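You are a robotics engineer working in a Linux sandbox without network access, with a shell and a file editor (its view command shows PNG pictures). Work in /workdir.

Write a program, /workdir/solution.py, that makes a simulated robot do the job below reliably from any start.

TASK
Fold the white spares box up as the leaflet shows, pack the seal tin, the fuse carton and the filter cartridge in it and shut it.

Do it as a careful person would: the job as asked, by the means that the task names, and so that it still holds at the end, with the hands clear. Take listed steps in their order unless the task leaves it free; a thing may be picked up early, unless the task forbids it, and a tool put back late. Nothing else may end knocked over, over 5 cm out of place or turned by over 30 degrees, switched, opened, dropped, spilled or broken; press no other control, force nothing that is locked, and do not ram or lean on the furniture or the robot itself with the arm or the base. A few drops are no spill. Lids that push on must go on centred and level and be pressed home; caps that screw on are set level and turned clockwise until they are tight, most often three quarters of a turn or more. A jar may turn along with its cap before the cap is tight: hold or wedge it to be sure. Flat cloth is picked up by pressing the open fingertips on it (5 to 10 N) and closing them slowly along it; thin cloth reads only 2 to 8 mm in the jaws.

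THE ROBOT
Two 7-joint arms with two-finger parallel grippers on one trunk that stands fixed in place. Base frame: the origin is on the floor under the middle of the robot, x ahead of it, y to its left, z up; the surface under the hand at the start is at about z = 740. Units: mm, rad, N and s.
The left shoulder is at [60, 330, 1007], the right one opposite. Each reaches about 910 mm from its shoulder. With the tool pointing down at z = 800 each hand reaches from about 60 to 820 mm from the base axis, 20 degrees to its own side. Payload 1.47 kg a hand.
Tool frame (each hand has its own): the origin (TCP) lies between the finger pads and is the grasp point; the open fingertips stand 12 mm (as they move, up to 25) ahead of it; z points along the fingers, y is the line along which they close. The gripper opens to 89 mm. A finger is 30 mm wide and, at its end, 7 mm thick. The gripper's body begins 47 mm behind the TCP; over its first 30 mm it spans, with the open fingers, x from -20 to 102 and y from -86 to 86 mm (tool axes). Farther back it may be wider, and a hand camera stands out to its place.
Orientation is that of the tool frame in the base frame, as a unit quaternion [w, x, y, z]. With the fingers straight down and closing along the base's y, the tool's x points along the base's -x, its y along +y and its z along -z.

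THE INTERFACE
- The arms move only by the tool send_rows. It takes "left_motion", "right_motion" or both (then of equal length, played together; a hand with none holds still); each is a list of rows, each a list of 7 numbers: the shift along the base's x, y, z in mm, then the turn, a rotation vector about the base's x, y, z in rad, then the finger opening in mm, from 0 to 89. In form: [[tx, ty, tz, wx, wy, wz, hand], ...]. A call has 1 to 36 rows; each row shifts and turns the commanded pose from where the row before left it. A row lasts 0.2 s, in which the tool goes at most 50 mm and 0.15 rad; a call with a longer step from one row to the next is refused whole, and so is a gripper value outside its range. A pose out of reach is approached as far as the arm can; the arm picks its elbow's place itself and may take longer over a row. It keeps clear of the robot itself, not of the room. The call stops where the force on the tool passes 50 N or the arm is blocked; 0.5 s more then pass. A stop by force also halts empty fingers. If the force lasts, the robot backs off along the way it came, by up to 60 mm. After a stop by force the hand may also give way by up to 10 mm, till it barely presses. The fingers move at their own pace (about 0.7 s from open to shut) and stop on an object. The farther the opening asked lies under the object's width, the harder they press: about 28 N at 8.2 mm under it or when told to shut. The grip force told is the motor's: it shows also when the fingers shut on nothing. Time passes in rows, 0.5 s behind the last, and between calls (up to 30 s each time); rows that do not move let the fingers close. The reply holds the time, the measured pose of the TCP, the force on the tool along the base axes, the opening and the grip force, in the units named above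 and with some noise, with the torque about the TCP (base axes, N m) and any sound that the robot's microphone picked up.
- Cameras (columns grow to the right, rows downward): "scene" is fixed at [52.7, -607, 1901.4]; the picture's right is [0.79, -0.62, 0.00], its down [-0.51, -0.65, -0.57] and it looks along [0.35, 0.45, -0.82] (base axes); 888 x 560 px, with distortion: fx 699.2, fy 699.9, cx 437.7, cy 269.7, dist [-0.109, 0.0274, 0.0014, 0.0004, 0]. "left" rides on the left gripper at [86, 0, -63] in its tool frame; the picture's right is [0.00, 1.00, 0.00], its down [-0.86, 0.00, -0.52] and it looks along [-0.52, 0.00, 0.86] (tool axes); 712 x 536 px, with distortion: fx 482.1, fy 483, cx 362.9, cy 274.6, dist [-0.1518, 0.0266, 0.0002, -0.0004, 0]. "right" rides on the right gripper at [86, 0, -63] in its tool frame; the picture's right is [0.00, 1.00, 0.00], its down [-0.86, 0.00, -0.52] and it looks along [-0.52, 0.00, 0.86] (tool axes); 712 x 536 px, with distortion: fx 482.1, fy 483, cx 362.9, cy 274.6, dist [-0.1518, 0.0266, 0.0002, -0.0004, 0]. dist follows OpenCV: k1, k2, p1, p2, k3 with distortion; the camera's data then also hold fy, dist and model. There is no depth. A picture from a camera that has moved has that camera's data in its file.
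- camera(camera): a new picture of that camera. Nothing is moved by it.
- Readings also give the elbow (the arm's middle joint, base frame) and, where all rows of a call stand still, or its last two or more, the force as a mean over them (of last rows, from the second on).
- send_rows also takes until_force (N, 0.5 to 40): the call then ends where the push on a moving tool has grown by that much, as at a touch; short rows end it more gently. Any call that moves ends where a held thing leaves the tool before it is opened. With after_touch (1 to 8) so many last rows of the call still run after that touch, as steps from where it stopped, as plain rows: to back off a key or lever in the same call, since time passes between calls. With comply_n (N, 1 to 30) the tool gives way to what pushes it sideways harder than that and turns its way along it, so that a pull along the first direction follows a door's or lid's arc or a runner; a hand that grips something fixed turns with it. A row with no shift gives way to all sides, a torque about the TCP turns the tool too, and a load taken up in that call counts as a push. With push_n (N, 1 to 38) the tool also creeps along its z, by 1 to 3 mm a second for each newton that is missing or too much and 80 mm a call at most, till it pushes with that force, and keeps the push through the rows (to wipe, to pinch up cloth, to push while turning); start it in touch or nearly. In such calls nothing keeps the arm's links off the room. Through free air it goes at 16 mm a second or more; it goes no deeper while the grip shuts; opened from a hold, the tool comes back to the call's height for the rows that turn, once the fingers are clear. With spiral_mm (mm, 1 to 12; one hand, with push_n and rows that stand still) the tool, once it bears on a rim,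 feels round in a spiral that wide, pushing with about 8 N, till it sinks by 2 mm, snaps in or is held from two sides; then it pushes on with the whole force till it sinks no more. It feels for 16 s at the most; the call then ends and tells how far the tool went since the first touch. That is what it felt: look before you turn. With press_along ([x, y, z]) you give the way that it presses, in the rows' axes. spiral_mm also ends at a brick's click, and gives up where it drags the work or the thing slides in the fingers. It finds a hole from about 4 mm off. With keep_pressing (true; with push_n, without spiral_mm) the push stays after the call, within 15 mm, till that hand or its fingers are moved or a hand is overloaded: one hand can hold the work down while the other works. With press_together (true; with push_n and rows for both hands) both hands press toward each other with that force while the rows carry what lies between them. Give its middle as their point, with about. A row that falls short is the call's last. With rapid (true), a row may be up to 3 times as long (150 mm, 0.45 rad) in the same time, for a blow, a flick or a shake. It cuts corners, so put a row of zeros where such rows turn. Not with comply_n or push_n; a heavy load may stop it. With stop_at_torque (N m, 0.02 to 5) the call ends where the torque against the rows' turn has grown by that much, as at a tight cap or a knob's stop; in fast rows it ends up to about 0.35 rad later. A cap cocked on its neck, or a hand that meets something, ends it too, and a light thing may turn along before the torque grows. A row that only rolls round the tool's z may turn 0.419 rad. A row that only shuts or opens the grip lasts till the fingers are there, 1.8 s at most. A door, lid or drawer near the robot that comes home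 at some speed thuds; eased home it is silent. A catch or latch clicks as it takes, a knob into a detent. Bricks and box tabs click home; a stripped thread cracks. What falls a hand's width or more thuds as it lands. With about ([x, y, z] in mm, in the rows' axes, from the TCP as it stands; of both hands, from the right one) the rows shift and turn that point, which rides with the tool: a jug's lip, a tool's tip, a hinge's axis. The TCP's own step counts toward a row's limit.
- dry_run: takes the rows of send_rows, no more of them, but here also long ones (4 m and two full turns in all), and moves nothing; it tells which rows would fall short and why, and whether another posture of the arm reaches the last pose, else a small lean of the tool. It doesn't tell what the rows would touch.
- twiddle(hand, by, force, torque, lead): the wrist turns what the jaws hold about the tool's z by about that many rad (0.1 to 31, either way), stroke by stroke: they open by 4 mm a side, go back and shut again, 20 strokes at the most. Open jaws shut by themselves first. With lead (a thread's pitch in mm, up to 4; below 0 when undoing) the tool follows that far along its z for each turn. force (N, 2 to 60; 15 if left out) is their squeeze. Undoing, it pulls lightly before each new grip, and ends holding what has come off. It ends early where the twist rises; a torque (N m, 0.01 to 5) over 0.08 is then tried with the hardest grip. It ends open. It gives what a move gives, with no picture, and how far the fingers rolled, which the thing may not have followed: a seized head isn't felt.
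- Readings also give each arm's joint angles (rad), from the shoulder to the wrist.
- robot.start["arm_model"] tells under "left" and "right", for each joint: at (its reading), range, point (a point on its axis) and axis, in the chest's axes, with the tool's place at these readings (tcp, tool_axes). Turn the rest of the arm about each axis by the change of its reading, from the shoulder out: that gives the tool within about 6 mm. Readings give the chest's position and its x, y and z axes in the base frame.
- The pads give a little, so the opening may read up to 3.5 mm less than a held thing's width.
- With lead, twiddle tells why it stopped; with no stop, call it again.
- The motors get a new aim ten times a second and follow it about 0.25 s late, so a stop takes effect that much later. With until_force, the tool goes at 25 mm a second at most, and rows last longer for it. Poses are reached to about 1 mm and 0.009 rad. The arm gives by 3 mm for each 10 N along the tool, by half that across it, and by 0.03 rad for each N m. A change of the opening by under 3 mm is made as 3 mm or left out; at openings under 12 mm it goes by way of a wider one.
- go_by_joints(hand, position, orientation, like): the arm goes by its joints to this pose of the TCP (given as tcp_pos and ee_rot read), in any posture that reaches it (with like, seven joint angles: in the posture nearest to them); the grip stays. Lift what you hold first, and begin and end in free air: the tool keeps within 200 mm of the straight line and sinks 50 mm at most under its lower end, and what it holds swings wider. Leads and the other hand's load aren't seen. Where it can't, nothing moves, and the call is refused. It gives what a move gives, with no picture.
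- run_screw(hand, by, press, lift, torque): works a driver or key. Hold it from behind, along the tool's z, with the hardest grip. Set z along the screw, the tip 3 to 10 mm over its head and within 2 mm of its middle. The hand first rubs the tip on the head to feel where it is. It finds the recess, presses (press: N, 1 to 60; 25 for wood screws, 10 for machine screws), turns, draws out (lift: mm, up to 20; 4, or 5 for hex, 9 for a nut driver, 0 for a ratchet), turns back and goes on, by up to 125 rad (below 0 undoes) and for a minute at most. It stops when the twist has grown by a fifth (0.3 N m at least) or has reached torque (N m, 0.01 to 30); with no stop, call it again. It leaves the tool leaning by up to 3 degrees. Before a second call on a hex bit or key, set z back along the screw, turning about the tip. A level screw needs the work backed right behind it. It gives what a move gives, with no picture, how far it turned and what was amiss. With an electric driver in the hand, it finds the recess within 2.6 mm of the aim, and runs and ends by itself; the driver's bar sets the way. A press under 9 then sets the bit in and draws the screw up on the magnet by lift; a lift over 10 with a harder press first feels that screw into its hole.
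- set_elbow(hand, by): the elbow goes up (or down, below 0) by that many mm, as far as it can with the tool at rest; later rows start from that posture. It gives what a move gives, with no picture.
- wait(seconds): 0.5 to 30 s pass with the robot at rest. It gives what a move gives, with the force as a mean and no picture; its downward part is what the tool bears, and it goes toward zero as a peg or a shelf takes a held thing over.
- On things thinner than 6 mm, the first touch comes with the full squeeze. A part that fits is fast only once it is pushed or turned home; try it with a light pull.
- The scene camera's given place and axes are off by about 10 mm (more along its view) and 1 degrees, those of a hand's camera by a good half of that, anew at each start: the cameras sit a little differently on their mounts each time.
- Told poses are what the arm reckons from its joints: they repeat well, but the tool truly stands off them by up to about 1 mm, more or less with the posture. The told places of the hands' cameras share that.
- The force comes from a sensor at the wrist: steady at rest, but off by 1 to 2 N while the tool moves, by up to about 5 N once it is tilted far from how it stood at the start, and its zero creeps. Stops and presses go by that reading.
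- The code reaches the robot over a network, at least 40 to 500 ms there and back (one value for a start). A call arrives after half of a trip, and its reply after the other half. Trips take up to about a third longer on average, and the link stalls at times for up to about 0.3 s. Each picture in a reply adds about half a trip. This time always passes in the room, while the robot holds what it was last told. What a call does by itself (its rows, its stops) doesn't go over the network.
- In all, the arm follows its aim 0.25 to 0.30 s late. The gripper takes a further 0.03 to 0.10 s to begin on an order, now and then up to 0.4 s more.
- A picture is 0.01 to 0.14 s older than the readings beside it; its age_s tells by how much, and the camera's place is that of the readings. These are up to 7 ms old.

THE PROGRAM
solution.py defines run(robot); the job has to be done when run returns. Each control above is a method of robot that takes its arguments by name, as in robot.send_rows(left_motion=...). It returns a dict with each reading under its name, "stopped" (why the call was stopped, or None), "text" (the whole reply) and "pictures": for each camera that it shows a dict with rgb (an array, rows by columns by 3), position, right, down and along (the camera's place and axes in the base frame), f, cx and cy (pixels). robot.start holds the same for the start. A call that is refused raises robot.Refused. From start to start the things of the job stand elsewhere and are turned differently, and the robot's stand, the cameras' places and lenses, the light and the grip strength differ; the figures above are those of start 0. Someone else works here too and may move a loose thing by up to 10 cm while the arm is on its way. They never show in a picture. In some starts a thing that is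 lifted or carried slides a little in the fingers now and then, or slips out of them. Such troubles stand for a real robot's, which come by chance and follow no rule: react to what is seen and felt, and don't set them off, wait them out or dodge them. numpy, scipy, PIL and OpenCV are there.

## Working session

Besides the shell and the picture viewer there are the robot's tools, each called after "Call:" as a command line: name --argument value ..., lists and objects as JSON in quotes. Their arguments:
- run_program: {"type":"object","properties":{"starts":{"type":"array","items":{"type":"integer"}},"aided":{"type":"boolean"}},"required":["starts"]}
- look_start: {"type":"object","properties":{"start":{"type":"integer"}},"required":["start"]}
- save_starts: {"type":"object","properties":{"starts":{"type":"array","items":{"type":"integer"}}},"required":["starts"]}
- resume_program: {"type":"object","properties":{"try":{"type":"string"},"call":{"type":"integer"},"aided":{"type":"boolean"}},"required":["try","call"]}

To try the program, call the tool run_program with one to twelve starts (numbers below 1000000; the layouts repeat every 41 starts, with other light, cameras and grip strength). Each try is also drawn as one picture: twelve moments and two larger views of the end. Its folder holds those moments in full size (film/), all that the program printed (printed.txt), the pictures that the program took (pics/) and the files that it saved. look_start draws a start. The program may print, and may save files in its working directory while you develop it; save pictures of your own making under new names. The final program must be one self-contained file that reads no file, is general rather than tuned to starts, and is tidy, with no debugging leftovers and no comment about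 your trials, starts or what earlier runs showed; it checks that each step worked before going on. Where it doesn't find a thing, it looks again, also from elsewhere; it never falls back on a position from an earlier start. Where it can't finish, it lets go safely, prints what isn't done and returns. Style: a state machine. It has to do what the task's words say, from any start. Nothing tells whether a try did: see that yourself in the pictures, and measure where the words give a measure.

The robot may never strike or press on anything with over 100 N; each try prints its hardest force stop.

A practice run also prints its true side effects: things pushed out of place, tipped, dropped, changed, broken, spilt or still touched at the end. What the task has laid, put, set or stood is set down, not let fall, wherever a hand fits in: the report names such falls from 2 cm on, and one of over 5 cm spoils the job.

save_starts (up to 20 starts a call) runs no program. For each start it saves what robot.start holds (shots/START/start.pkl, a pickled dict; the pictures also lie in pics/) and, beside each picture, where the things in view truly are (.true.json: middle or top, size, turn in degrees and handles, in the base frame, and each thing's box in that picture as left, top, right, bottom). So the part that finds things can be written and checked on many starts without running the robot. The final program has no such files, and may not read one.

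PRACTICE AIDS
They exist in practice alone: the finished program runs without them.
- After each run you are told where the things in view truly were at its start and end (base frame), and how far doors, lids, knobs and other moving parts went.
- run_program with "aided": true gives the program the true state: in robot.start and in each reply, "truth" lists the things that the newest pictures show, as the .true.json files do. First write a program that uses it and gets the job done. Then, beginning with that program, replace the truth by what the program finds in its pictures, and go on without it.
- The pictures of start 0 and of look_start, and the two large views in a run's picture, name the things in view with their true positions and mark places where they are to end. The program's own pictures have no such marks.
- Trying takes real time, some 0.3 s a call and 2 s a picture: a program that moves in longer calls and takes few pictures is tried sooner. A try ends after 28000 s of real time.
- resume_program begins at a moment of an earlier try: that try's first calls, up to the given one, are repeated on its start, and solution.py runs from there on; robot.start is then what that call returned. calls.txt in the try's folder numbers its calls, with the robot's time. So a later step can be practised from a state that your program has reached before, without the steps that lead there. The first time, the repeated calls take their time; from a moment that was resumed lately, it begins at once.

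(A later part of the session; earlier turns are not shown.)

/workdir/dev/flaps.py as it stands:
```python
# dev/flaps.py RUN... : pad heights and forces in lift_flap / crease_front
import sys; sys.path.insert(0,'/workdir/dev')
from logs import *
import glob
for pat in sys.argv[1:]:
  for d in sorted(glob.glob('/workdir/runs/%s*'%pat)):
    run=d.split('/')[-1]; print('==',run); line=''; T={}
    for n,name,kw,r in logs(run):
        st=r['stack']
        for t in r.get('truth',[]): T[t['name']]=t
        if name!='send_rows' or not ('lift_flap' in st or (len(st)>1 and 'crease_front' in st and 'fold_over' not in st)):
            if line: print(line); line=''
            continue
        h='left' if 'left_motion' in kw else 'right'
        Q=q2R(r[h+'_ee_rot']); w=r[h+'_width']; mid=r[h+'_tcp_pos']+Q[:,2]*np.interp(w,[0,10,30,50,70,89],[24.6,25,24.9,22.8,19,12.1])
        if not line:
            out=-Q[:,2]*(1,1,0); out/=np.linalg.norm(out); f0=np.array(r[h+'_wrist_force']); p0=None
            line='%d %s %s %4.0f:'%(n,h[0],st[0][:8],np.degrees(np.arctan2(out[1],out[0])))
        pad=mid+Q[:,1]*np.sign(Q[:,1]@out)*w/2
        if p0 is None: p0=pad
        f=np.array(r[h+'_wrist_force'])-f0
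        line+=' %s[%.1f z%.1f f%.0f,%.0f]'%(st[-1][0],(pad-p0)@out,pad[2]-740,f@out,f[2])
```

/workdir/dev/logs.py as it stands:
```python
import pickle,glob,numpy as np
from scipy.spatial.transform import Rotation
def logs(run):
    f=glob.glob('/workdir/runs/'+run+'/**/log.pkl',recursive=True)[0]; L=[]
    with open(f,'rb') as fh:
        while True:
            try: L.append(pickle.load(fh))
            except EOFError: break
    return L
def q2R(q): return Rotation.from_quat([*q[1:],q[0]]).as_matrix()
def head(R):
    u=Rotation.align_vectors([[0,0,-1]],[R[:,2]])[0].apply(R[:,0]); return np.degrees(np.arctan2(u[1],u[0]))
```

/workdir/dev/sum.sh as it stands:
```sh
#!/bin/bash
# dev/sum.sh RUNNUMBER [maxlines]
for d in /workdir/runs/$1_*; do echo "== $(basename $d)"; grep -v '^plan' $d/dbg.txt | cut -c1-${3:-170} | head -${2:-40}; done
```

Call:
run_program --starts '[3,20,13,12,22,16]' --aided true

```text
start 3: the program ran to its end; ended at 465 s after 270 calls; force stops 1, the hardest at 50 N; side effects: none; picture: runs/070_start3/film.png
truly, at the start (base frame, mm): white spares box middle [635.0, 233.0, 741.0], turned 113.0 degrees; seal tin middle [485.0, -15.0, 750.0], turned -65.0 degrees; white spares box inside top [633.0, 233.0, 743.0], turned 113.0 degrees; fuse carton middle [530.0, -113.0, 750.0], turned -30.0 degrees; filter cartridge middle [660.0, -119.0, 750.0], turned -80.0 degrees; white spares box right lid wing middle [430.0, 251.0, 741.0], turned to 0.0 degrees (shut 90.0, open 0.0); white spares box lid middle [470.0, 164.0, 741.0], turned to -0.0 degrees (shut 90.0, open 0.0); white spares box lid flap middle [394.0, 132.0, 741.0], turned to 0.0 degrees (shut 90.0, open 0.0); white spares box right back ear middle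 [509.0, 297.0, 741.0], turned to 0.0 degrees (shut 90.0, open 0.0); white spares box back wall middle [550.0, 198.0, 741.0], turned to -0.0 degrees (shut 90.0, open 0.0); white spares box left lid wing middle [504.0, 74.0, 741.0], turned to 0.0 degrees (shut 90.0, open 0.0); white spares box right side middle [593.0, 332.0, 741.0], turned to -0.0 degrees (shut 90.0, open 0.0); worn seal middle [522.0, 438.0, 745.0], turned 90.0 degrees; white spares box left back ear middle [592.0, 99.0, 741.0], turned to 0.0 degrees (shut 90.0, open 0.0); knurled piston nut middle [592.0, 563.0, 872.0], turned -90.0 degrees; follower plate middle [592.0, 563.0, 858.0], turned 90.0 degrees
truly, at the end (base frame, mm): white spares box middle [522.0, 127.0, 742.0], turned -91.0 degrees; seal tin middle [418.0, -100.0, 750.0], turned -64.0 degrees; white spares box inside top [524.0, 127.0, 743.0], turned -91.0 degrees; fuse carton middle [526.0, -138.0, 750.0], turned -30.0 degrees; filter cartridge middle [660.0, -119.0, 750.0], turned -80.0 degrees; grease tub middle [332.0, -470.0, 764.0], turned -90.0 degrees; oil bottle middle [332.0, -618.0, 785.0], turned -90.0 degrees; worn seal middle [522.0, 438.0, 745.0], turned 90.0 degrees; care caddy middle [512.0, -595.0, 750.0], turned -90.0 degrees; white spares box left front ear middle [432.0, 236.0, 742.0], turned to 0.7 degrees (shut 90.0, open 0.0); worn seal middle [612.0, 438.0, 745.0], turned 90.0 degrees; white spares box left side middle [525.0, 234.0, 742.0], turned to 0.1 degrees (shut 90.0, open 0.0)
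truly, parts that move: white spares box right lid wing turns from 90 (shut) to 0 (open) degrees: 0 at the start, 0 to 0.5 on the way, 0.4 at the end; white spares box lid turns from 90 (shut) to 0 (open) degrees: -0 at the start, -0 to 0.1 on the way, 0 at the end; white spares box lid flap turns from 90 (shut) to 0 (open) degrees: 0 at the start, 0 to 0 on the way, 0 at the end; white spares box right back ear turns from 90 (shut) to 0 (open) degrees: 0 at the start, 0 to 0.4 on the way, 0.4 at the end; white spares box back wall turns from 90 (shut) to 0 (open) degrees: -0 at the start, -0.1 to 0.1 on the way, -0 at the end; white spares box left lid wing turns from 90 (shut) to 0 (open) degrees: 0 at the start, 0 to 0.3 on the way, 0.3 at the end; white spares box right side turns from 90 (shut) to 0 (open) degrees: -0 at the start, -0.1 to 0.2 on the way, 0 at the end; white spares box left back ear turns from 90 (shut) to 0 (open) degrees: 0 at the start, 0 to 0.8 on the way, 0.7 at the end
Not done: folding the box, packing the spares, shutting the lid.

start 20: the program ran to its end; ended at 931 s after 537 calls; force stops 0; side effects: none; picture: runs/070_start20/film.png
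truly, at the start (base frame, mm): white spares box middle [580.0, 123.0, 741.0], turned 66.0 degrees; seal tin middle [670.0, -108.0, 750.0], turned -144.0 degrees; white spares box inside top [578.0, 124.0, 743.0], turned 66.0 degrees; fuse carton middle [466.0, -79.0, 750.0], turned -24.0 degrees; filter cartridge middle [434.0, -173.0, 750.0], turned -100.0 degrees; box leaflet middle [821.0, -244.0, 873.0], turned -90.0 degrees; white spares box lid middle [416.0, 197.0, 741.0], turned to -0.0 degrees (shut 90.0, open 0.0); white spares box lid flap middle [341.0, 230.0, 741.0], turned to 0.0 degrees (shut 90.0, open 0.0); white spares box right lid wing middle [453.0, 285.0, 741.0], turned to 0.0 degrees (shut 90.0, open 0.0); white spares box back wall middle [496.0, 161.0, 741.0], turned to -0.0 degrees (shut 90.0, open 0.0); white spares box left lid wing middle [374.0, 110.0, 741.0], turned to 0.0 degrees (shut 90.0, open 0.0); white spares box right back ear middle [540.0, 258.0, 741.0], turned to 0.0 degrees (shut 90.0, open 0.0); white spares box left back ear middle [452.0, 63.0, 741.0], turned to 0.0 degrees (shut 90.0, open 0.0); worn seal middle [472.0, 388.0, 745.0], turned 90.0 degrees; white spares box left front ear middle [620.0, -12.0, 741.0], turned to -0.0 degrees (shut 90.0, open 0.0); white spares box right side middle [624.0, 221.0, 741.0], turned to -0.0 degrees (shut 90.0, open 0.0)
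truly, at the end (base frame, mm): white spares box middle [457.0, 21.0, 742.0], turned 0.0 degrees; seal tin middle [421.0, 8.0, 753.0], turned 35.0 degrees; white spares box inside top [457.0, 23.0, 743.0], turned 0.0 degrees; fuse carton middle [456.0, 56.0, 753.0], turned -1.0 degrees; filter cartridge middle [493.0, 7.0, 753.0], turned -11.0 degrees; knurled piston nut middle [542.0, 513.0, 872.0], turned -90.0 degrees; follower plate middle [542.0, 513.0, 858.0], turned 90.0 degrees; new seal middle [542.0, 513.0, 847.0], turned 90.0 degrees; guide ring middle [542.0, 513.0, 834.0], turned 90.0 degrees; new seal middle [542.0, 513.0, 820.0], turned 90.0 degrees; grease tub middle [282.0, -520.0, 764.0], turned -90.0 degrees; worn seal middle [472.0, 388.0, 745.0], turned 90.0 degrees; white spares box lid flap middle [459.0, 283.0, 742.0], turned to 0.0 degrees (shut 90.0, open 0.0); white spares box left lid wing middle [382.0, 204.0, 760.0], turned to 90.4 degrees (shut 90.0, open 0.0); worn seal middle [562.0, 388.0, 745.0], turned 90.0 degrees; care caddy middle [462.0, -645.0, 750.0], turned -90.0 degrees
truly, parts that move: white spares box lid turns from 90 (shut) to 0 (open) degrees: -0 at the start, -0.2 to 0.3 on the way, 0 at the end; white spares box lid flap turns from 90 (shut) to 0 (open) degrees: 0 at the start, 0 to 0 on the way, 0 at the end; white spares box right lid wing turns from 90 (shut) to 0 (open) degrees: 0 at the start, -0.1 to 0.3 on the way, 0.2 at the end; white spares box back wall turns from 90 (shut) to 0 (open) degrees: -0 at the start, -0.4 to 0.5 on the way, -0 at the end; white spares box left lid wing turns from 90 (shut) to 0 (open) degrees: 0 at the start, -0.2 to 172 on the way, 90.4 at the end; white spares box right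 back ear turns from 90 (shut) to 0 (open) degrees: 0 at the start, -23.3 to 153.2 on the way, 80 at the end; white spares box left back ear turns from 90 (shut) to 0 (open) degrees: 0 at the start, -24.8 to 152.7 on the way, 80.4 at the end; white spares box left front ear turns from 90 (shut) to 0 (open) degrees: -0 at the start, -24.9 to 153 on the way, 89.6 at the end
Not done: shutting the lid.

start 13: the program ran to its end; ended at 908 s after 461 calls; force stops 2, the hardest at 50 N; side effects: none; picture: runs/070_start13/film.png
truly, at the start (base frame, mm): white spares box middle [384.0, -74.0, 741.0], turned -61.0 degrees; seal tin middle [591.0, -199.0, 750.0], turned -12.0 degrees; white spares box inside top [385.0, -73.0, 743.0], turned -61.0 degrees; fuse carton middle [484.0, -237.0, 750.0], turned 165.0 degrees; filter cartridge middle [428.0, -306.0, 750.0], turned -173.0 degrees; white spares box left back ear middle [412.0, 64.0, 741.0], turned to 0.0 degrees (shut 90.0, open 0.0); white spares box back wall middle [465.0, -29.0, 741.0], turned to -0.0 degrees (shut 90.0, open 0.0); white spares box left lid wing middle [497.0, 98.0, 741.0], turned to 0.0 degrees (shut 90.0, open 0.0); white spares box lid middle [541.0, 13.0, 741.0], turned to -0.0 degrees (shut 90.0, open 0.0); white spares box left side middle [332.0, 20.0, 741.0], turned to -0.0 degrees (shut 90.0, open 0.0); white spares box lid flap middle [613.0, 53.0, 741.0], turned to 0.0 degrees (shut 90.0, open 0.0); white spares box right lid wing middle [590.0, -70.0, 741.0], turned to 0.0 degrees (shut 90.0, open 0.0); white spares box right back ear middle [516.0, -123.0, 741.0], turned to 0.0 degrees (shut 90.0, open 0.0); white spares box right side middle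 [436.0, -168.0, 741.0], turned to -0.0 degrees (shut 90.0, open 0.0); white spares box left front ear middle [251.0, -25.0, 741.0], turned to -0.0 degrees (shut 90.0, open 0.0); white spares box front wall middle [303.0, -119.0, 741.0], turned to -0.0 degrees (shut 90.0, open 0.0)
truly, at the end (base frame, mm): white spares box middle [465.0, -61.0, 741.0], turned -2.0 degrees; knurled piston nut middle [492.0, 413.0, 872.0], turned -90.0 degrees; follower plate middle [492.0, 413.0, 858.0], turned 90.0 degrees; new seal middle [492.0, 413.0, 847.0], turned 90.0 degrees; guide ring middle [492.0, 413.0, 834.0], turned 90.0 degrees; new seal middle [492.0, 413.0, 820.0], turned 90.0 degrees; worn seal middle [422.0, 288.0, 745.0], turned 90.0 degrees; scrap tray middle [492.0, 553.0, 754.0], turned -90.0 degrees; worn seal middle [512.0, 288.0, 745.0], turned 90.0 degrees; grease tub middle [232.0, -620.0, 764.0], turned -90.0 degrees; white spares box wall top middle [462.0, -125.0, 793.0], turned to 86.5 degrees (shut 90.0, open 0.0)
truly, parts that move: white spares box left back ear turns from 90 (shut) to 0 (open) degrees: 0 at the start, -21.9 to 154.4 on the way, 89.4 at the end; white spares box back wall turns from 90 (shut) to 0 (open) degrees: -0 at the start, -0.4 to 90.5 on the way, 87.5 at the end; white spares box left lid wing turns from 90 (shut) to 0 (open) degrees: 0 at the start, 0 to 171.1 on the way, 88.5 at the end; white spares box lid turns from 90 (shut) to 0 (open) degrees: -0 at the start, -1.5 to 92.4 on the way, 92.3 at the end; white spares box left side turns from 90 (shut) to 0 (open) degrees: -0 at the start, -0.1 to 145 on the way, 89.3 at the end; white spares box lid flap turns from 90 (shut) to 0 (open) degrees: 0 at the start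, -0.1 to 100.1 on the way, 86.3 at the end; white spares box right lid wing turns from 90 (shut) to 0 (open) degrees: 0 at the start, -0.1 to 172 on the way, 90 at the end; white spares box right back ear turns from 90 (shut) to 0 (open) degrees: 0 at the start, -24.6 to 152.6 on the way, 89.4 at the end
The box is folded, packed and shut.

start 12: the program ran to its end; ended at 283 s after 176 calls; force stops 0; side effects: none; picture: runs/070_start12/film.png
truly, at the start (base frame, mm): white spares box middle [483.0, 100.0, 741.0], turned -107.0 degrees; seal tin middle [299.0, -30.0, 750.0], turned -173.0 degrees; white spares box inside top [484.0, 99.0, 743.0], turned -107.0 degrees; fuse carton middle [394.0, -212.0, 750.0], turned -146.0 degrees; filter cartridge middle [386.0, -126.0, 750.0], turned 119.0 degrees; box leaflet middle [700.0, -293.0, 873.0], turned -91.0 degrees; white spares box left front ear middle [426.0, 229.0, 741.0], turned to -0.0 degrees (shut 90.0, open 0.0); white spares box front wall middle [394.0, 127.0, 741.0], turned to -0.0 degrees (shut 90.0, open 0.0); white spares box wall top middle [367.0, 136.0, 741.0], turned to -0.0 degrees (shut 90.0, open 0.0); white spares box left side middle [515.0, 202.0, 741.0], turned to -0.0 degrees (shut 90.0, open 0.0); white spares box inner wall middle [340.0, 144.0, 741.0], turned to -0.0 degrees (shut 90.0, open 0.0); white spares box right back ear middle [538.0, -30.0, 741.0], turned to 0.0 degrees (shut 90.0, open 0.0); worn seal middle [462.0, 338.0, 745.0], turned 90.0 degrees; worn seal middle [372.0, 338.0, 745.0], turned 90.0 degrees; new seal middle [442.0, 463.0, 847.0], turned 90.0 degrees; white spares box right side middle [450.0, -3.0, 741.0], turned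 to -0.0 degrees (shut 90.0, open 0.0)
truly, at the end (base frame, mm): white spares box middle [417.0, 100.0, 742.0], turned -96.0 degrees; seal tin middle [288.0, -110.0, 750.0], turned -172.0 degrees; white spares box inside top [418.0, 100.0, 743.0], turned -96.0 degrees; fuse carton middle [394.0, -212.0, 750.0], turned -146.0 degrees; filter cartridge middle [386.0, -126.0, 750.0], turned 119.0 degrees; knurled piston nut middle [442.0, 463.0, 872.0], turned -90.0 degrees; follower plate middle [442.0, 463.0, 858.0], turned 90.0 degrees; new seal middle [442.0, 463.0, 847.0], turned 90.0 degrees; guide ring middle [442.0, 463.0, 834.0], turned 90.0 degrees; new seal middle [442.0, 463.0, 820.0], turned 90.0 degrees; worn seal middle [372.0, 338.0, 745.0], turned 90.0 degrees; worn seal middle [462.0, 338.0, 745.0], turned 90.0 degrees; scrap tray middle [442.0, 603.0, 754.0], turned -90.0 degrees; white spares box left front ear middle [336.0, 217.0, 742.0], turned to 0.1 degrees (shut 90.0, open 0.0); grease tub middle [182.0, -570.0, 764.0], turned -90.0 degrees; white spares box left side middle [428.0, 207.0, 742.0], turned to 0.0 degrees (shut 90.0, open 0.0)
truly, parts that move: white spares box left front ear turns from 90 (shut) to 0 (open) degrees: -0 at the start, -0 to 0.2 on the way, 0.1 at the end; white spares box front wall turns from 90 (shut) to 0 (open) degrees: -0 at the start, -0 to 0.1 on the way, 0 at the end; white spares box wall top turns from 90 (shut) to 0 (open) degrees: -0 at the start, -0 to -0 on the way, -0 at the end; white spares box left side turns from 90 (shut) to 0 (open) degrees: -0 at the start, -0.1 to 0.1 on the way, 0 at the end; white spares box inner wall turns from 90 (shut) to 0 (open) degrees: -0 at the start, -0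 to -0 on the way, -0 at the end; white spares box right back ear turns from 90 (shut) to 0 (open) degrees: 0 at the start, -26.5 to 0.2 on the way, -10.4 at the end; white spares box right side turns from 90 (shut) to 0 (open) degrees: -0 at the start, -0 to 146.8 on the way, 76.9 at the end; white spares box left back ear turns from 90 (shut) to 0 (open) degrees: 0 at the start, 0 to 0.2 on the way, 0.2 at the end
Not done: folding the box, packing the spares, shutting the lid.

start 22: the program ran to its end; ended at 789 s after 418 calls; force stops 0; side effects: none; picture: runs/070_start22/film.png
truly, at the start (base frame, mm): white spares box middle [522.0, 235.0, 741.0], turned -76.0 degrees; seal tin middle [445.0, 22.0, 750.0], turned 89.0 degrees; white spares box inside top [523.0, 235.0, 743.0], turned -76.0 degrees; fuse carton middle [370.0, 33.0, 750.0], turned -85.0 degrees; filter cartridge middle [557.0, 28.0, 750.0], turned -153.0 degrees; knurled piston nut middle [542.0, 613.0, 872.0], turned -90.0 degrees; follower plate middle [542.0, 613.0, 858.0], turned 90.0 degrees; new seal middle [542.0, 613.0, 847.0], turned 90.0 degrees; guide ring middle [542.0, 613.0, 834.0], turned 90.0 degrees; new seal middle [542.0, 613.0, 820.0], turned 90.0 degrees; worn seal middle [472.0, 488.0, 745.0], turned 90.0 degrees; white spares box right front ear middle [458.0, 109.0, 741.0], turned to -0.0 degrees (shut 90.0, open 0.0); white spares box left side middle [495.0, 339.0, 741.0], turned to -0.0 degrees (shut 90.0, open 0.0); worn seal middle [562.0, 488.0, 745.0], turned 90.0 degrees; white spares box left back ear middle [585.0, 361.0, 741.0], turned to 0.0 degrees (shut 90.0, open 0.0); white spares box left front ear middle [406.0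, 316.0, 741.0], turned to -0.0 degrees (shut 90.0, open 0.0)
truly, at the end (base frame, mm): white spares box middle [460.0, 21.0, 741.0], turned -1.0 degrees; knurled piston nut middle [542.0, 613.0, 872.0], turned -90.0 degrees; grease tub middle [282.0, -420.0, 764.0], turned -90.0 degrees; follower plate middle [542.0, 613.0, 858.0], turned 90.0 degrees; new seal middle [542.0, 613.0, 847.0], turned 90.0 degrees; guide ring middle [542.0, 613.0, 834.0], turned 90.0 degrees; oil bottle middle [282.0, -568.0, 785.0], turned -90.0 degrees; care caddy middle [462.0, -545.0, 750.0], turned -90.0 degrees; worn seal middle [472.0, 488.0, 745.0], turned 90.0 degrees; new seal middle [542.0, 613.0, 820.0], turned 90.0 degrees; worn seal middle [562.0, 488.0, 745.0], turned 90.0 degrees; purple nozzle brush middle [282.0, -675.0, 793.0], turned -90.0 degrees
truly, parts that move: white spares box right front ear turns from 90 (shut) to 0 (open) degrees: -0 at the start, -22.5 to 154.2 on the way, 89.6 at the end; white spares box left side turns from 90 (shut) to 0 (open) degrees: -0 at the start, -0.1 to 146.1 on the way, 89.3 at the end; white spares box left back ear turns from 90 (shut) to 0 (open) degrees: 0 at the start, -24.6 to 152.5 on the way, 89.5 at the end; white spares box left front ear turns from 90 (shut) to 0 (open) degrees: -0 at the start, -24.7 to 152.9 on the way, 89.6 at the end; white spares box wall top turns from 90 (shut) to 0 (open) degrees: -0 at the start, -0 to 97.4 on the way, 86.7 at the end; white spares box front wall turns from 90 (shut) to 0 (open) degrees: -0 at the start, -0.1 to 90.5 on the way, 89.5 at the end; white spares box inner wall turns from 90 (shut) to 0 (open) degrees: -0 at the start, -0 to 108.9 on the way, 93.7 at the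 end; white spares box right side turns from 90 (shut) to 0 (open) degrees: -0 at the start, -0.1 to 145.4 on the way, 89.3 at the end
The box is folded, packed and shut.

start 16: the program ran to its end; ended at 845 s after 437 calls; force stops 0; side effects: none; picture: runs/070_start16/film.png
truly, at the start (base frame, mm): white spares box middle [522.0, 93.0, 741.0], turned -85.0 degrees; seal tin middle [495.0, -168.0, 750.0], turned 32.0 degrees; white spares box inside top [524.0, 93.0, 743.0], turned -85.0 degrees; filter cartridge middle [566.0, -125.0, 750.0], turned -179.0 degrees; box leaflet middle [771.0, -244.0, 873.0], turned -90.0 degrees; white spares box front wall middle [430.0, 84.0, 741.0], turned to -0.0 degrees (shut 90.0, open 0.0); white spares box left side middle [513.0, 199.0, 741.0], turned to -0.0 degrees (shut 90.0, open 0.0); white spares box wall top middle [402.0, 82.0, 741.0], turned to -0.0 degrees (shut 90.0, open 0.0); white spares box left front ear middle [420.0, 191.0, 741.0], turned to -0.0 degrees (shut 90.0, open 0.0); white spares box inner wall middle [373.0, 79.0, 741.0], turned to -0.0 degrees (shut 90.0, open 0.0); white spares box back wall middle [614.0, 101.0, 741.0], turned to -0.0 degrees (shut 90.0, open 0.0); white spares box right side middle [532.0, -14.0, 741.0], turned to -0.0 degrees (shut 90.0, open 0.0); white spares box right front ear middle [440.0, -22.0, 741.0], turned to -0.0 degrees (shut 90.0, open 0.0); white spares box left back ear middle [604.0, 208.0, 741.0], turned to 0.0 degrees (shut 90.0, open 0.0); white spares box right back ear middle [623.0, -6.0, 741.0], turned to 0.0 degrees (shut 90.0, open 0.0); white spares box lid middle [701.0, 109.0, 741.0], turned to -0.0 degrees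 (shut 90.0, open 0.0)
truly, at the end (base frame, mm): white spares box middle [461.0, -215.0, 741.0], turned -2.0 degrees; seal tin middle [422.0, -247.0, 753.0], turned 116.0 degrees; knurled piston nut middle [492.0, 513.0, 872.0], turned -90.0 degrees; follower plate middle [492.0, 512.0, 858.0], turned 90.0 degrees; new seal middle [492.0, 512.0, 847.0], turned 90.0 degrees; guide ring middle [492.0, 512.0, 834.0], turned 90.0 degrees; new seal middle [492.0, 512.0, 820.0], turned 90.0 degrees; white spares box wall top middle [459.0, -278.0, 793.0], turned to 84.4 degrees (shut 90.0, open 0.0); worn seal middle [422.0, 388.0, 745.0], turned 90.0 degrees; white spares box lid flap middle [459.0, -270.0, 785.0], turned to 91.4 degrees (shut 90.0, open 0.0); white spares box front wall middle [459.0, -282.0, 767.0], turned to 89.4 degrees (shut 90.0, open 0.0); white spares box inner wall middle [459.0, -275.0, 768.0], turned to 94.8 degrees (shut 90.0, open 0.0); white spares box lid middle [461.0, -207.0, 799.0], turned to 86.7 degrees (shut 90.0, open 0.0); grease tub middle [232.0, -520.0, 764.0], turned -90.0 degrees; worn seal middle [512.0, 388.0, 745.0], turned 90.0 degrees; white spares box left lid wing middle [384.0, -210.0, 781.0], turned to 89.1 degrees (shut 90.0, open 0.0)
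truly, parts that move: white spares box front wall turns from 90 (shut) to 0 (open) degrees: -0 at the start, -0.1 to 90.6 on the way, 89.4 at the end; white spares box left side turns from 90 (shut) to 0 (open) degrees: -0 at the start, -0.1 to 146 on the way, 88.9 at the end; white spares box wall top turns from 90 (shut) to 0 (open) degrees: -0 at the start, -0 to 97.5 on the way, 84.4 at the end; white spares box left front ear turns from 90 (shut) to 0 (open) degrees: -0 at the start, -24.6 to 153.1 on the way, 89.6 at the end; white spares box inner wall turns from 90 (shut) to 0 (open) degrees: -0 at the start, -0 to 109.8 on the way, 94.8 at the end; white spares box back wall turns from 90 (shut) to 0 (open) degrees: -0 at the start, -0.6 to 91.3 on the way, 87 at the end; white spares box right side turns from 90 (shut) to 0 (open) degrees: -0 at the start, -0 to 145.7 on the way, 88.9 at the end; white spares box right front ear turns from 90 (shut) to 0 (open) degrees: -0 at the start, -23.6 to 155.5 on the way, 89.6 at the end
The box is folded, packed and shut.
```

```bash
cd /workdir; dev/sum.sh 070 70 150 | grep -v "^inspect_tray.* err -\?[0-2],-\?[0-2],"
```

```text
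== 070_start12
survey #15 t32 err -0,-0,-0.6 @483,100,-17
make_room #25 t52  
drag #41 t75  @417,100,-7
raise_sides #79 t136  RBE=-10 RFE=-10 RS=77 @418,102,-7
Trouble in raise_sides: the finger found no edge to bear on
raise_sides #106 t177  @417,102,-7
Trouble in raise_sides: the finger found no edge to bear on
raise_sides #133 t218  @417,101,-6
Trouble in raise_sides: the finger found no edge to bear on
raise_sides #159 t258  @417,101,-6
Trouble in raise_sides: the finger found no edge to bear on
Giving up at raise_sides.
Not done: folding the box, packing the spares, shutting the lid.
== 070_start13
survey #15 t35 err 2,2,0.0 @384,-74,29
   STOP #26 stopped in row 13 (right hand): the force on the tool passed its limit at 50 N (the readin ['drag', 'slide_blank']
drag #26 t54  @407,-30,17
Trouble in drag: the arm was stopped stopped in row 13 (right hand): the force on the tool passed its limit at 50 N (the readings are from after the s
Trouble in inspect_tray: the box is not where it was left
drag #60 t108  @438,28,3
raise_sides #97 t177  RBE=-10 RFE=-10 RS=78 @438,29,3
Trouble in raise_sides: the finger found no edge to bear on
raise_sides #125 t223  @438,29,3
Trouble in raise_sides: the finger found no edge to bear on
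raise_sides #152 t268  
Trouble in raise_sides: the finger found no edge to bear on
raise_sides #181 t321  LBE=-8 LFE=-8 LS=77 @439,28,3
fold_ears #221 t408  LBE=84 LFE=81 LS=78 RBE=80 RFE=81 @439,28,3
raise_front #252 t470  FW=41 IW=11 LFE=82 LS=76 RS=76 WT=30 @441,26,3
   heard #272 click, click ['press_tabs', 'press']
roll_front #278 t523  FW=89 IW=92 LFE=90 LS=89 RFE=90 RS=92 WT=88
pack #296 t559  
pack #309 t584  
pack #321 t607  
pack #321 t607  
turn_tray #328 t626  FW=90 RS=91 WT=87 @458,-58,90
inspect_lid #333 t632 err -1,1,-0.7 
crease #367 t715  IW=93 LF=49 RLW=91 @459,-59,89
inspect_lid #374 t727 err -1,1,0.4 FW=89
crease #391 t767  LLW=89 @462,-60,88
inspect_lid #398 t776 err -1,1,0.6 @461,-60,88
raise_lid #408 t802  BW=19 IW=94 lid=-1 RS=89 WT=86 @462,-58,88
   STOP #414 stopped in row 6 (right hand): the force on the tool passed its limit at 50 N (the reading ['close_lid', 'bring_lid_over']
close_lid #414 t814  FW=90 WT=85 @463,-61,88
Trouble in close_lid: the arm was stopped stopped in row 6 (right hand): the force on the tool passed its limit at 50 N (the readings are from after t
inspect_shut #425 t831 err 0,1,-0.0 FW=89 @463,-62,88
close_lid #435 t862  BW=90 FW=90 LBE=90 lid=55 RBE=90 @465,-65,88
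tuck_lid #449 t890  BW=88 LBE=89 LLW=88 lid=92 LF=86 RBE=89 RLW=90 WT=86 @465,-61,88
inspect_shut #456 t900 err -1,0,-0.4 
The box is folded, packed and shut.
== 070_start16
survey #15 t34 err -0,-1,0.1 @522,93,5
drag #27 t53  @460,100,2
raise_sides #65 t119  RBE=-9 RFE=-9 RS=77 @460,101,2
Trouble in raise_sides: the finger found no edge to bear on
raise_sides #92 t161  @461,101,2
Trouble in raise_sides: the finger found no edge to bear on
raise_sides #120 t215  LBE=-9 LFE=-9 LS=77 @460,99,2
fold_ears #161 t297  LBE=80 LFE=80 LS=78 RBE=80 RFE=81 RS=78
raise_front #193 t361  FW=40 IW=14 LS=76 RS=76 WT=31 @461,99,2
   heard #216 click, click ['press_tabs', 'shift']
roll_front #218 t410  FW=90 IW=95 LFE=90 LS=89 RBE=81 RFE=90 RS=90 WT=84 @460,98,2
pack #236 t445  
pack #249 t468  
pack #261 t490  
pack #261 t490  
turn_tray #268 t507  RBE=80 @455,23,90
inspect_lid #273 t513 err 0,-0,-0.1 
crease #310 t594  LLW=90 LF=51 RLW=90 @458,23,90
inspect_lid #317 t603 err -1,-0,0.1 @458,24,90
raise_lid #327 t627  BW=18 IW=97 lid=6 RBE=81 RS=89 WT=82 @458,25,90
close_lid #336 t654  BW=90 IW=96 LBE=90 lid=14 RBE=90 WT=83 @463,16,91 TILT23
tuck_lid #349 t678  BW=45 LBE=86 lid=22 LF=59 RBE=86 @459,-109,88
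inspect_shut #354 t684 err -0,1,0.8 
Trouble in inspect_shut: the box is not where it was left
inspect_shut #364 t697 err -0,-2,0.1 
close_lid #373 t724  BW=90 IW=95 LBE=90 lid=21 LF=58 RBE=90 WT=84 @465,-121,87 TILT15
tuck_lid #386 t747  BW=46 LBE=86 lid=22 LF=62 RBE=86 @461,-214,88
inspect_shut #391 t754 err -1,-1,0.5 BW=47
Trouble in inspect_shut: the box is not where it was left
inspect_shut #401 t770 err -0,-0,0.4 
close_lid #410 t796  BW=90 LBE=90 lid=55 RBE=90
tuck_lid #425 t823  BW=87 FW=89 LBE=89 LLW=89 lid=87 LF=91 RBE=89 @461,-215,88
inspect_shut #432 t834 err -0,-1,0.4 
The box is folded, packed and shut.
== 070_start20
survey #13 t29 err -2,-0,-0.3 @580,123,156
make_room #23 t51  
drag #39 t76  @560,67,117
make_room #54 t103  
drag #70 t127  @546,39,84
drag #87 t153  @523,63,47
drag #105 t182  @503,55,13
drag #122 t208  @490,59,4
drag #139 t232  @485,59,2
raise_sides #159 t261  
Trouble in raise_sides: the finger found no edge to bear on
raise_sides #186 t303  
Trouble in raise_sides: the finger found no edge to bear on
raise_sides #232 t386  LBE=-9 LFE=-9 LS=77 RBE=-8 RFE=-9 RS=76 @486,61,2
fold_ears #273 t467  LBE=80 LFE=80 LS=78 RBE=80 RFE=80 RS=77 @486,60,2
raise_front #294 t499  @487,60,2
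Trouble in raise_front: the finger found no edge to bear on
raise_front #329 t556  @487,60,2
Trouble in raise_front: the finger found no edge to bear on
raise_front #363 t619  FW=40 IW=10 LS=76 RS=75 WT=34 @488,60,2
   heard #383 click, click ['press_tabs', 'press']
roll_front #389 t671  FW=89 IW=90 LBE=81 LFE=90 LS=89 RFE=90 RS=91 WT=90 @486,62,1
pack #407 t704  
pack #420 t727  
pack #432 t748  
pack #432 t748  
turn_tray #439 t765  IW=91 LBE=80 WT=88 @456,21,90
inspect_lid #444 t770 err -1,1,-0.3 
crease #470 t821  LLW=90 @457,21,89
Trouble in crease: the finger found no edge to bear on
inspect_lid #482 t839 err -2,1,-0.7 @457,21,90
crease #495 t863  @457,22,89
Trouble in crease: the finger found no edge to bear on
inspect_lid #507 t881 err -1,2,-0.7 @457,21,90
crease #520 t905  @458,22,90
Trouble in crease: the finger found no edge to bear on
inspect_lid #532 t923 err -1,1,-0.7 @457,21,90
Giving up at crease.
Not done: shutting the lid.
== 070_start22
survey #13 t31 err -1,-2,-0.0 @522,235,14
make_room #23 t52  
make_room #38 t77  
make_room #53 t101  
drag #69 t124  @477,189,3
raise_sides #106 t187  RBE=-9 RFE=-9 RS=76 @479,192,4
Trouble in raise_sides: the finger found no edge to bear on
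raise_sides #133 t237  LBE=-9 LFE=-9 LS=77 @480,192,4
fold_ears #173 t322  LBE=83 LFE=80 LS=78 RBE=81 RFE=80 RS=77
raise_front #204 t379  FW=40 IW=12 LS=75 RS=75 WT=29 @482,191,3
   heard #223 click, click ['press_tabs', 'press']
roll_front #228 t436  FW=89 IW=89 LFE=90 LS=89 RFE=90 RS=89 WT=90 @479,191,3
pack #246 t465  
pack #259 t487  
pack #271 t508  
pack #271 t508  
turn_tray #278 t525  IW=90 WT=89 @455,21,90
inspect_lid #283 t530 err -0,1,0.1 
crease #319 t608  LLW=1 LF=50 RBE=80 RLW=90 @456,21,90
inspect_lid #326 t616 err -1,1,0.2 @456,20,90
crease #341 t649  @457,21,90
inspect_lid #348 t658 err -1,1,-0.3 
crease #365 t692  LLW=89 @458,22,89
inspect_lid #372 t701 err -1,1,-0.0 @458,21,89
raise_lid #382 t723  BW=19 FW=90 IW=94 lid=4 RBE=81 WT=85 @458,24,89
close_lid #392 t750  BW=90 LBE=90 lid=57 LF=49 RBE=90 @459,25,89
tuck_lid #406 t774  BW=88 LLW=88 lid=92 LF=86 RLW=89 WT=87 @460,21,89
inspect_shut #413 t783 err -2,1,-0.2 
The box is folded, packed and shut.
== 070_start3
survey #13 t30 err -1,0,-0.0 @635,233,-157
make_room #23 t53  
make_room #38 t80  
drag #55 t108  @598,228,-122
drag #72 t135  @573,223,-90
Trouble in inspect_tray: the box is not where it was left
drag #98 t179  WT=1 @538,201,-55
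drag #114 t207  @532,144,-16
   STOP #130 stopped in row 29 (left hand): the force on the tool passed its limit at 50 N (the reading ['drag', 'slide_blank']
drag #130 t237  @520,167,-6
Trouble in drag: the arm was stopped stopped in row 29 (left hand): the force on the tool passed its limit at 50 N (the readings are from after the st
drag #153 t275  @523,127,-1
raise_sides #173 t305  
Trouble in raise_sides: the finger found no edge to bear on
raise_sides #199 t349  
Trouble in raise_sides: the finger found no edge to bear on
raise_sides #226 t393  
Trouble in raise_sides: the finger found no edge to bear on
raise_sides #253 t436  @523,127,-1
Trouble in raise_sides: the finger found no edge to bear on
Giving up at raise_sides.
Not done: folding the box, packing the spares, shutting the lid.
```

```bash
cd /workdir; python dev/flaps.py 070 | grep -v " c\[" | cut -c1-200
```

```text
== 070_start12
54 r raise_si  -98: l[0.0 z3.8 f0,0] l[-0.2 z0.6 f1,2] l[-8.8 z1.5 f1,0] l[-9.0 z0.4 f10,6] r[-23.6 z34.8 f13,7]
72 l raise_si   83: l[0.0 z4.3 f0,0] l[-0.7 z1.1 f0,-0] l[-8.7 z1.8 f3,-0] l[-13.2 z3.5 f5,8] s[-17.6 z3.6 f4,6] s[-20.6 z3.3 f5,7] s[-24.3 z3.5 f4,6] s[-27.9 z3.3 f3,5]
99 l raise_si   81: l[0.0 z4.5 f0,0] l[-0.9 z0.9 f0,0] l[-9.5 z2.8 f-0,3] l[-10.2 z3.1 f7,10] s[-13.3 z3.5 f6,9] s[-17.1 z3.4 f4,6] s[-20.5 z3.6 f5,7] s[-23.8 z3.6 f4,6]
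126 l raise_si   87: l[0.0 z4.1 f0,0] l[-0.1 z1.2 f-0,-0] l[-8.8 z2.3 f-0,2] l[-10.6 z3.1 f6,8] s[-14.0 z3.4 f5,7] s[-17.2 z3.5 f5,7] s[-20.6 z3.4 f4,7] s[-24.2 z3.5 f5,7]
152 l raise_si   85: l[0.0 z4.2 f0,0] l[-0.5 z1.1 f0,-0] l[-10.4 z2.6 f-0,1] l[-11.6 z3.0 f6,9] s[-15.4 z3.5 f4,7] s[-19.6 z3.6 f4,6] s[-22.4 z3.3 f5,7] s[-26.4 z3.3 f4,7]
== 070_start13
72 r raise_si  -89: l[0.0 z4.4 f0,0] l[-0.4 z0.8 f0,-1] l[-9.1 z1.1 f1,-0] l[-9.1 z0.4 f9,4] r[-23.9 z34.7 f11,5]
90 l raise_si   94: l[0.0 z4.7 f0,0] l[-0.3 z1.1 f-0,1] l[-9.9 z2.8 f-1,2] l[-12.6 z3.2 f4,7] s[-17.4 z3.5 f3,6] s[-21.3 z3.5 f3,6] s[-25.5 z3.6 f4,6] s[-29.3 z3.4 f4,7]
118 l raise_si   96: l[0.0 z4.2 f0,0] l[-0.1 z1.3 f0,-0] l[-9.5 z3.1 f1,2] l[-13.2 z3.3 f5,9] s[-17.1 z3.7 f4,7] s[-20.4 z3.5 f4,7] s[-23.9 z3.7 f4,7] s[-27.2 z3.5 f4,7]
145 l raise_si   90: l[0.0 z4.0 f0,0] l[-0.6 z1.3 f-0,-0] l[-10.9 z3.4 f1,2] l[-14.0 z3.3 f4,7] s[-17.8 z3.3 f5,8] s[-21.4 z3.6 f4,5] s[-25.3 z3.5 f4,6] s[-29.6 z3.6 f4,6]
172 l raise_si   94: l[0.0 z3.6 f0,0] l[-0.5 z1.0 f-0,0] l[-9.6 z2.1 f1,2] l[-9.4 z1.3 f9,7] s[-9.4 z1.2 f10,5] r[-22.6 z33.5 f14,6]
236 r raise_fr -174: l[0.0 z3.7 f0,0] l[-0.3 z0.6 f0,-0] l[-5.2 z0.5 f1,-0] l[-8.6 z0.4 f5,3] s[-8.6 z0.4 f7,4] r[-25.0 z38.8 f9,3]
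338 l crease -178: l[0.0 z4.1 f0,0] l[0.1 z0.8 f-0,0] l[-9.9 z1.6 f0,0] l[-10.3 z0.4 f11,14] s[-10.3 z0.5 f10,7] r[-29.2 z30.1 f-0,0]
349 l crease   -1: l[0.0 z4.5 f0,0] l[0.2 z1.0 f0,1] l[-6.8 z2.0 f2,0] l[-7.1 z2.4 f9,-1] r[-27.8 z30.6 f-0,-1]
359 l crease   91: l[0.0 z4.3 f0,0] l[0.1 z1.1 f-0,-0] l[-5.0 z1.9 f1,0] l[-5.7 z0.6 f8,4] s[-5.6 z0.6 f10,4] r[-20.0 z31.7 f11,6]
379 l crease  176: l[0.0 z4.7 f0,0] l[-0.2 z1.0 f-0,1] l[-11.4 z1.1 f1,0] l[-11.7 z0.7 f11,9] s[-11.7 z0.7 f11,10] s[-11.8 z0.7 f9,4] s[-11.8 z0.8 f9,3] s[-11.9 z0.8 f10,5] r[-24.3 z25.0 f11,3]
== 070_start16
40 r raise_si  -92: l[0.0 z4.8 f0,0] l[0.6 z0.6 f0,-0] l[-7.8 z1.4 f0,-0] l[-7.7 z0.7 f8,5] s[-7.8 z0.7 f10,6] r[-21.9 z34.2 f12,6]
58 l raise_si   92: l[0.0 z4.3 f0,0] l[-0.2 z0.7 f-0,0] l[-8.0 z2.3 f0,2] l[-10.0 z2.9 f6,7] s[-12.4 z3.3 f6,7] s[-15.5 z3.1 f5,7] s[-18.8 z3.0 f5,7] s[-22.1 z3.0 f5,6]
85 l raise_si   92: l[0.0 z4.3 f0,0] l[-0.7 z0.7 f0,-0] l[-7.4 z2.5 f-0,2] l[-7.8 z2.5 f7,9] s[-10.7 z3.1 f6,8] s[-15.4 z3.1 f4,6] s[-18.7 z3.0 f5,7] s[-23.1 z3.1 f3,5]
112 l raise_si   92: l[0.0 z3.6 f0,0] l[-0.9 z0.8 f-0,-0] l[-7.9 z1.7 f1,-0] l[-7.9 z0.6 f9,4] r[-22.3 z35.6 f11,6]
175 r raise_fr  179: l[0.0 z3.9 f0,0] l[-0.3 z0.5 f-1,0] l[-4.5 z0.5 f-0,-0] l[-9.0 z0.5 f1,3] s[-9.6 z0.4 f5,4] s[-9.6 z0.3 f7,5] r[-24.7 z36.7 f11,6]
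279 l crease -179: l[0.0 z4.4 f0,0] l[0.1 z1.1 f0,-0] l[-10.5 z1.8 f1,-0] l[-10.8 z0.8 f12,11] s[-10.7 z0.8 f11,10] s[-11.0 z1.0 f7,4] s[-11.1 z0.8 f10,4] r[-24.2 z28.5 f11,4]
292 l crease   -0: l[0.0 z3.2 f0,0] l[-0.1 z0.6 f-0,0] l[-2.5 z1.3 f2,-0] l[-3.2 z1.7 f8,-0] s[-3.6 z2.4 f9,0] r[-21.2 z34.7 f5,1]
303 l crease   89: l[0.0 z3.3 f0,0] l[-0.0 z0.6 f0,-0] l[-5.0 z1.6 f1,-0] l[-4.9 z0.1 f10,2] r[-20.5 z32.9 f9,5]
== 070_start20
152 r raise_si  -85: l[0.0 z4.4 f0,0] l[-0.8 z0.2 f-0,2] l[-10.3 z2.4 f-1,2] l[-12.7 z2.4 f4,8] s[-16.3 z2.7 f5,7] s[-20.0 z2.6 f4,7] s[-23.0 z2.6 f4,7] s[-28.3 z2.8 f3,5]
179 r raise_si  -89: l[0.0 z3.9 f0,0] l[-1.0 z0.2 f-1,-0] l[-10.1 z2.1 f-0,3] l[-14.0 z2.9 f3,5] s[-17.3 z2.5 f4,7] s[-21.7 z2.9 f3,5] s[-26.2 z2.7 f3,4] s[-30.2 z2.7 f3,5]
206 r raise_si  -91: l[0.0 z3.9 f0,0] l[-0.0 z0.3 f-0,-0] l[-9.0 z0.8 f1,-0] l[-9.2 z-0.0 f9,5] r[-23.4 z33.8 f11,5]
224 l raise_si   89: l[0.0 z4.1 f0,0] l[-0.1 z0.0 f0,0] l[-7.7 z1.2 f0,0] l[-7.9 z0.0 f10,4] r[-23.7 z36.3 f10,5]
287 r raise_fr -176: l[0.0 z4.4 f0,0] l[-0.1 z0.1 f1,2] l[-10.0 z2.8 f1,2] l[-11.0 z2.3 f5,8] s[-13.3 z2.6 f5,8] s[-14.7 z2.7 f4,7] s[-17.4 z2.9 f4,6] s[-20.4 z2.7 f3,6]
312 r raise_fr -176: l[0.0 z3.9 f0,0] l[-0.6 z0.1 f0,0] l[-10.5 z2.7 f-0,2] l[-10.9 z2.4 f5,8] s[-13.9 z2.7 f5,7] s[-15.1 z2.6 f5,8] s[-17.7 z2.8 f4,6] s[-20.3 z2.8 f5,7] r[-37.8 z30.9 f-0,-0]
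347 r raise_fr -178: l[0.0 z5.0 f0,0] l[0.7 z-0.1 f0,-0] l[-8.3 z1.1 f1,-0] l[-8.1 z-0.0 f6,3] s[-8.3 z-0.0 f9,4] r[-23.9 z37.1 f9,4]
450 l crease  179: l[0.0 z3.9 f0,0] l[0.2 z0.5 f0,-0] l[-10.0 z1.5 f1,3] l[-9.9 z0.5 f12,11] s[-9.9 z0.6 f11,9] s[-10.0 z0.5 f7,3] s[-10.1 z0.5 f11,8] r[-23.2 z28.4 f11,4]
463 l crease    1: l[0.0 z4.0 f0,0] l[0.1 z-0.0 f0,-0] l[-5.7 z2.4 f-0,2] l[-8.7 z2.6 f3,4] s[-13.9 z2.6 f3,4] s[-18.1 z2.5 f2,3] s[-22.8 z2.4 f3,4] s[-27.7 z2.6 f2,4]
488 l crease   -4: l[0.0 z4.4 f0,0] l[-0.7 z-0.2 f0,-0] l[-9.3 z2.2 f-0,2] l[-12.6 z2.6 f3,4] s[-17.3 z2.6 f3,4] s[-21.4 z2.5 f2,3] s[-26.6 z2.6 f3,4] s[-31.2 z2.6 f3,4]
513 l crease   -4: l[0.0 z4.6 f0,0] l[-0.3 z-0.0 f-0,2] l[-10.1 z2.4 f0,3] l[-13.1 z2.5 f3,4] s[-18.3 z2.6 f2,4] s[-22.7 z2.5 f3,4] s[-27.2 z2.6 f3,5] s[-32.2 z2.7 f3,5]
== 070_start22
81 r raise_si  -84: l[0.0 z3.9 f0,0] l[-0.3 z0.4 f-0,2] l[-8.8 z1.1 f1,-0] l[-8.8 z0.5 f9,5] r[-23.8 z34.6 f12,6]
99 l raise_si   93: l[0.0 z4.2 f0,0] l[-0.1 z0.7 f0,0] l[-8.4 z3.0 f-0,2] l[-11.6 z3.1 f5,8] s[-15.1 z3.4 f4,6] s[-19.4 z3.2 f4,5] s[-22.8 z3.0 f4,7] s[-26.8 z3.3 f4,6]
125 l raise_si   93: l[0.0 z4.6 f0,0] l[0.3 z0.9 f-1,2] l[-7.9 z1.4 f1,-0] l[-8.5 z0.5 f9,3] r[-23.3 z35.8 f10,5]
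187 r raise_fr -175: l[0.0 z3.8 f0,0] l[0.2 z-0.8 f-0,-0] l[-7.6 z0.8 f0,-0] l[-7.7 z0.5 f6,3] s[-7.8 z0.5 f7,4] r[-24.4 z38.4 f9,5]
288 l crease  179: l[0.0 z4.5 f0,0] l[-0.8 z0.8 f0,1] l[-8.8 z0.9 f-0,-0] l[-9.6 z0.3 f11,13] s[-9.8 z0.5 f8,5] s[-10.0 z0.5 f9,5] r[-29.1 z30.1 f-0,-0]
300 l crease    1: l[0.0 z3.3 f0,0] l[0.8 z0.5 f0,0] l[-6.4 z1.8 f1,0] l[-6.7 z2.0 f8,0] s[-7.3 z2.6 f9,0] s[-7.8 z2.5 f10,-0] r[-22.1 z32.7 f7,3]
312 l crease   94: l[0.0 z3.9 f0,0] l[0.3 z1.1 f-0,-0] l[-6.6 z1.6 f1,-0] l[-6.5 z0.6 f11,3] r[-20.1 z31.7 f10,6]
331 l crease  179: l[0.0 z4.4 f0,0] l[-0.1 z0.9 f-0,0] l[-8.6 z0.9 f0,0] l[-10.5 z0.4 f10,12] s[-10.3 z0.5 f8,3] s[-10.6 z0.6 f10,5] r[-30.1 z29.2 f0,-0]
354 l crease  176: l[0.0 z3.9 f0,0] l[0.7 z0.9 f0,0] l[-5.4 z0.7 f0,0] l[-9.6 z0.6 f4,6] s[-9.6 z0.3 f11,13] s[-9.6 z0.6 f8,5] s[-9.7 z0.6 f9,4] r[-22.5 z27.8 f11,4]
== 070_start3
166 r raise_si  -89: l[0.0 z3.5 f0,0] l[-0.1 z1.3 f-0,0] l[-8.1 z2.4 f-0,0] l[-11.9 z3.7 f4,7] s[-15.9 z3.7 f3,6] s[-19.7 z3.9 f4,6] s[-23.6 z3.8 f4,6] s[-28.6 z3.8 f3,6]
192 r raise_si  -91: l[0.0 z4.4 f0,0] l[0.4 z1.4 f0,1] l[-7.3 z2.6 f-0,1] l[-10.4 z3.7 f3,6] s[-14.6 z4.0 f4,7] s[-17.9 z3.8 f3,6] s[-22.0 z3.7 f4,7] s[-26.4 z3.7 f4,6]
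219 r raise_si  -93: l[0.0 z3.9 f0,0] l[0.2 z1.4 f0,0] l[-9.1 z3.6 f-0,2] l[-11.7 z3.8 f4,7] s[-15.1 z3.8 f5,8] s[-18.1 z3.7 f4,7] s[-22.5 z4.0 f4,6] s[-26.5 z3.9 f4,6]
246 r raise_si  -93: l[0.0 z3.4 f0,0] l[0.7 z1.2 f0,0] l[-7.0 z3.1 f1,3] l[-10.7 z3.5 f4,7] s[-14.5 z3.8 f4,7] s[-17.1 z3.9 f4,7] s[-21.4 z3.9 f4,6] s[-25.5 z3.8 f4,6]
```

```bash
cd /workdir; python dev/flaps.py 05 060 061 062 | grep "crease\|==" | grep -v " c\[" | cut -c1-170 | grep -B1 crease | grep -v "^--"; python dev/log.py 070_start22 284 296 | cut -c1-200;  python dev/log.py 070_start22 328 338 | cut -c1-200
```

```text
== 051_start2
244 l crease -178: l[0.0 z4.9 f0,0] t[0.0 z0.7 f-0,0] l[-4.2 z0.4 f12,13] s[-4.3 z0.4 f10,11] r[-17.4 z27.1 f11,4]
254 l crease   -1: l[0.0 z4.4 f0,0] t[-0.4 z3.7 f0,0] l[-9.6 z3.4 f2,3] s[-14.8 z3.6 f2,3] s[-19.9 z3.6 f2,3] s[-24.7 z3.5 f2,3] s[-30.3 z3.7 f1,3]
277 l crease   -2: l[0.0 z4.4 f0,0] t[0.9 z0.8 f-1,2] l[-3.6 z2.6 f9,-0] r[-17.4 z31.5 f7,3]
286 l crease   91: l[0.0 z4.1 f0,0] t[-0.1 z0.9 f-0,-0] l[-2.0 z0.7 f12,2] s[-2.2 z0.7 f11,2] r[-15.3 z30.8 f10,5]
== 052_start2
284 l crease  177: l[0.0 z5.1 f0,0] l[0.8 z0.9 f0,2] l[-3.0 z0.4 f13,15] s[-3.2 z0.4 f10,13] r[-15.6 z27.4 f12,4]
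294 l crease    0: l[0.0 z3.1 f0,0] l[0.5 z2.0 f1,-0] l[-2.3 z4.6 f11,-0] r[-17.8 z33.6 f7,3]
303 l crease   92: l[0.0 z4.3 f0,0] l[-0.5 z0.8 f-0,0] l[-1.7 z0.5 f14,2] s[-1.7 z0.6 f10,3] r[-15.4 z31.8 f11,6]
== 052_start4
288 l crease -179: l[0.0 z4.1 f0,0] l[0.6 z0.7 f-0,0] l[-5.5 z0.4 f12,14] s[-5.3 z0.4 f11,13] r[-17.8 z27.5 f9,3]
298 l crease   -2: l[0.0 z4.2 f0,0] l[-0.2 z3.0 f0,0] l[0.4 z2.6 f-0,2] l[-7.8 z3.3 f3,4] s[-12.6 z3.5 f3,4] s[-15.7 z3.5 f3,4] s[-21.2 z3.6 f2,4] s[-25.4 z3.5 f3,4]
322 l crease    1: l[0.0 z3.3 f0,0] l[0.1 z0.7 f-0,-0] l[-3.3 z3.3 f10,-0] r[-17.6 z32.3 f9,3]
331 l crease   91: l[0.0 z3.2 f0,0] l[2.0 z1.9 f2,-0] l[-0.5 z1.8 f15,1] s[-0.2 z1.8 f11,2] r[-15.1 z33.3 f9,6]
284 t534 crease.travel |l 192,107,28 f=-1,-1,-1 w45.6 |r 135,-0,26 f=-1,-1,-0 w56.1   | 
285 t535 hold.shift |r 136,-1,13 f=-1,-1,-0 w56.1   | 
286 t537 hold.press |r 136,-2,10 f=-9,5,24 w58.9   | 
287 t539 hold.press |r 136,-1,10 f=-0,1,23 w58.0   | cart@491,8,13
288 t540 stand_up.lift_flap |l 190,106,6 f=-0,-1,-2 w45.6   | 
289 t542 lift_flap.lower |l 191,105,3 f=-0,-1,-1 w45.6 STOP  | 
290 t545 stand_up.lift_flap |l 191,97,3 f=-1,-1,-2 w45.6 STOP  | cart@455,58,13
291 t547 stand_up.lift_flap |l 191,95,2 f=1,10,11 w48.0   | 
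292 t548 bear_on.shift |l 191,96,2 f=-1,7,3 w47.1   | 
293 t548 bear_on.shift |l 191,95,2 f=-1,8,3 w47.1   | 
294 t551 lift_flap.roll_up |l 191,78,37 f=-0,-1,-2 w45.6   | LLW=1 tin@422,11,13 cart@491,7,13
295 t553 stand_up.fold_over |l 190,102,8 f=-0,-1,-2 w45.6   | 
296 t558 stand_up.fold_over |l 190,42,29 f=-0,-1,-1 w13.9   | 
328 t622 hold.shift |r 135,0,12 f=-1,-1,-0 w56.4   | 
329 t623 hold.press |r 136,-2,10 f=-8,4,25 w58.3   | @456,21,90 tin@423,11,13 cart@456,58,13 cart@492,8,13
330 t624 hold.press |r 136,-1,10 f=-1,0,24 w57.4   | 
331 t625 stand_up.lift_flap |l 191,106,6 f=-0,-1,-2 w45.0   | 
332 t627 lift_flap.lower |l 192,106,3 f=-0,-1,-1 w45.0 STOP  | 
333 t631 stand_up.lift_flap |l 191,98,3 f=-0,-1,-1 w45.0 STOP  | 
334 t632 stand_up.lift_flap |l 191,95,2 f=1,9,10 w46.8   | 
335 t633 bear_on.shift |l 191,95,2 f=-1,7,2 w46.5   | 
336 t634 bear_on.shift |l 191,95,2 f=-1,9,4 w46.8   | 
337 t637 lift_flap.roll_up |l 191,77,36 f=-0,-1,-2 w45.0   | LLW=2 @457,21,90 tin@424,11,13 cart@457,58,13 cart@492,7,13
338 t639 stand_up.fold_over |l 191,102,7 f=-0,-1,-2 w45.0   | 
```

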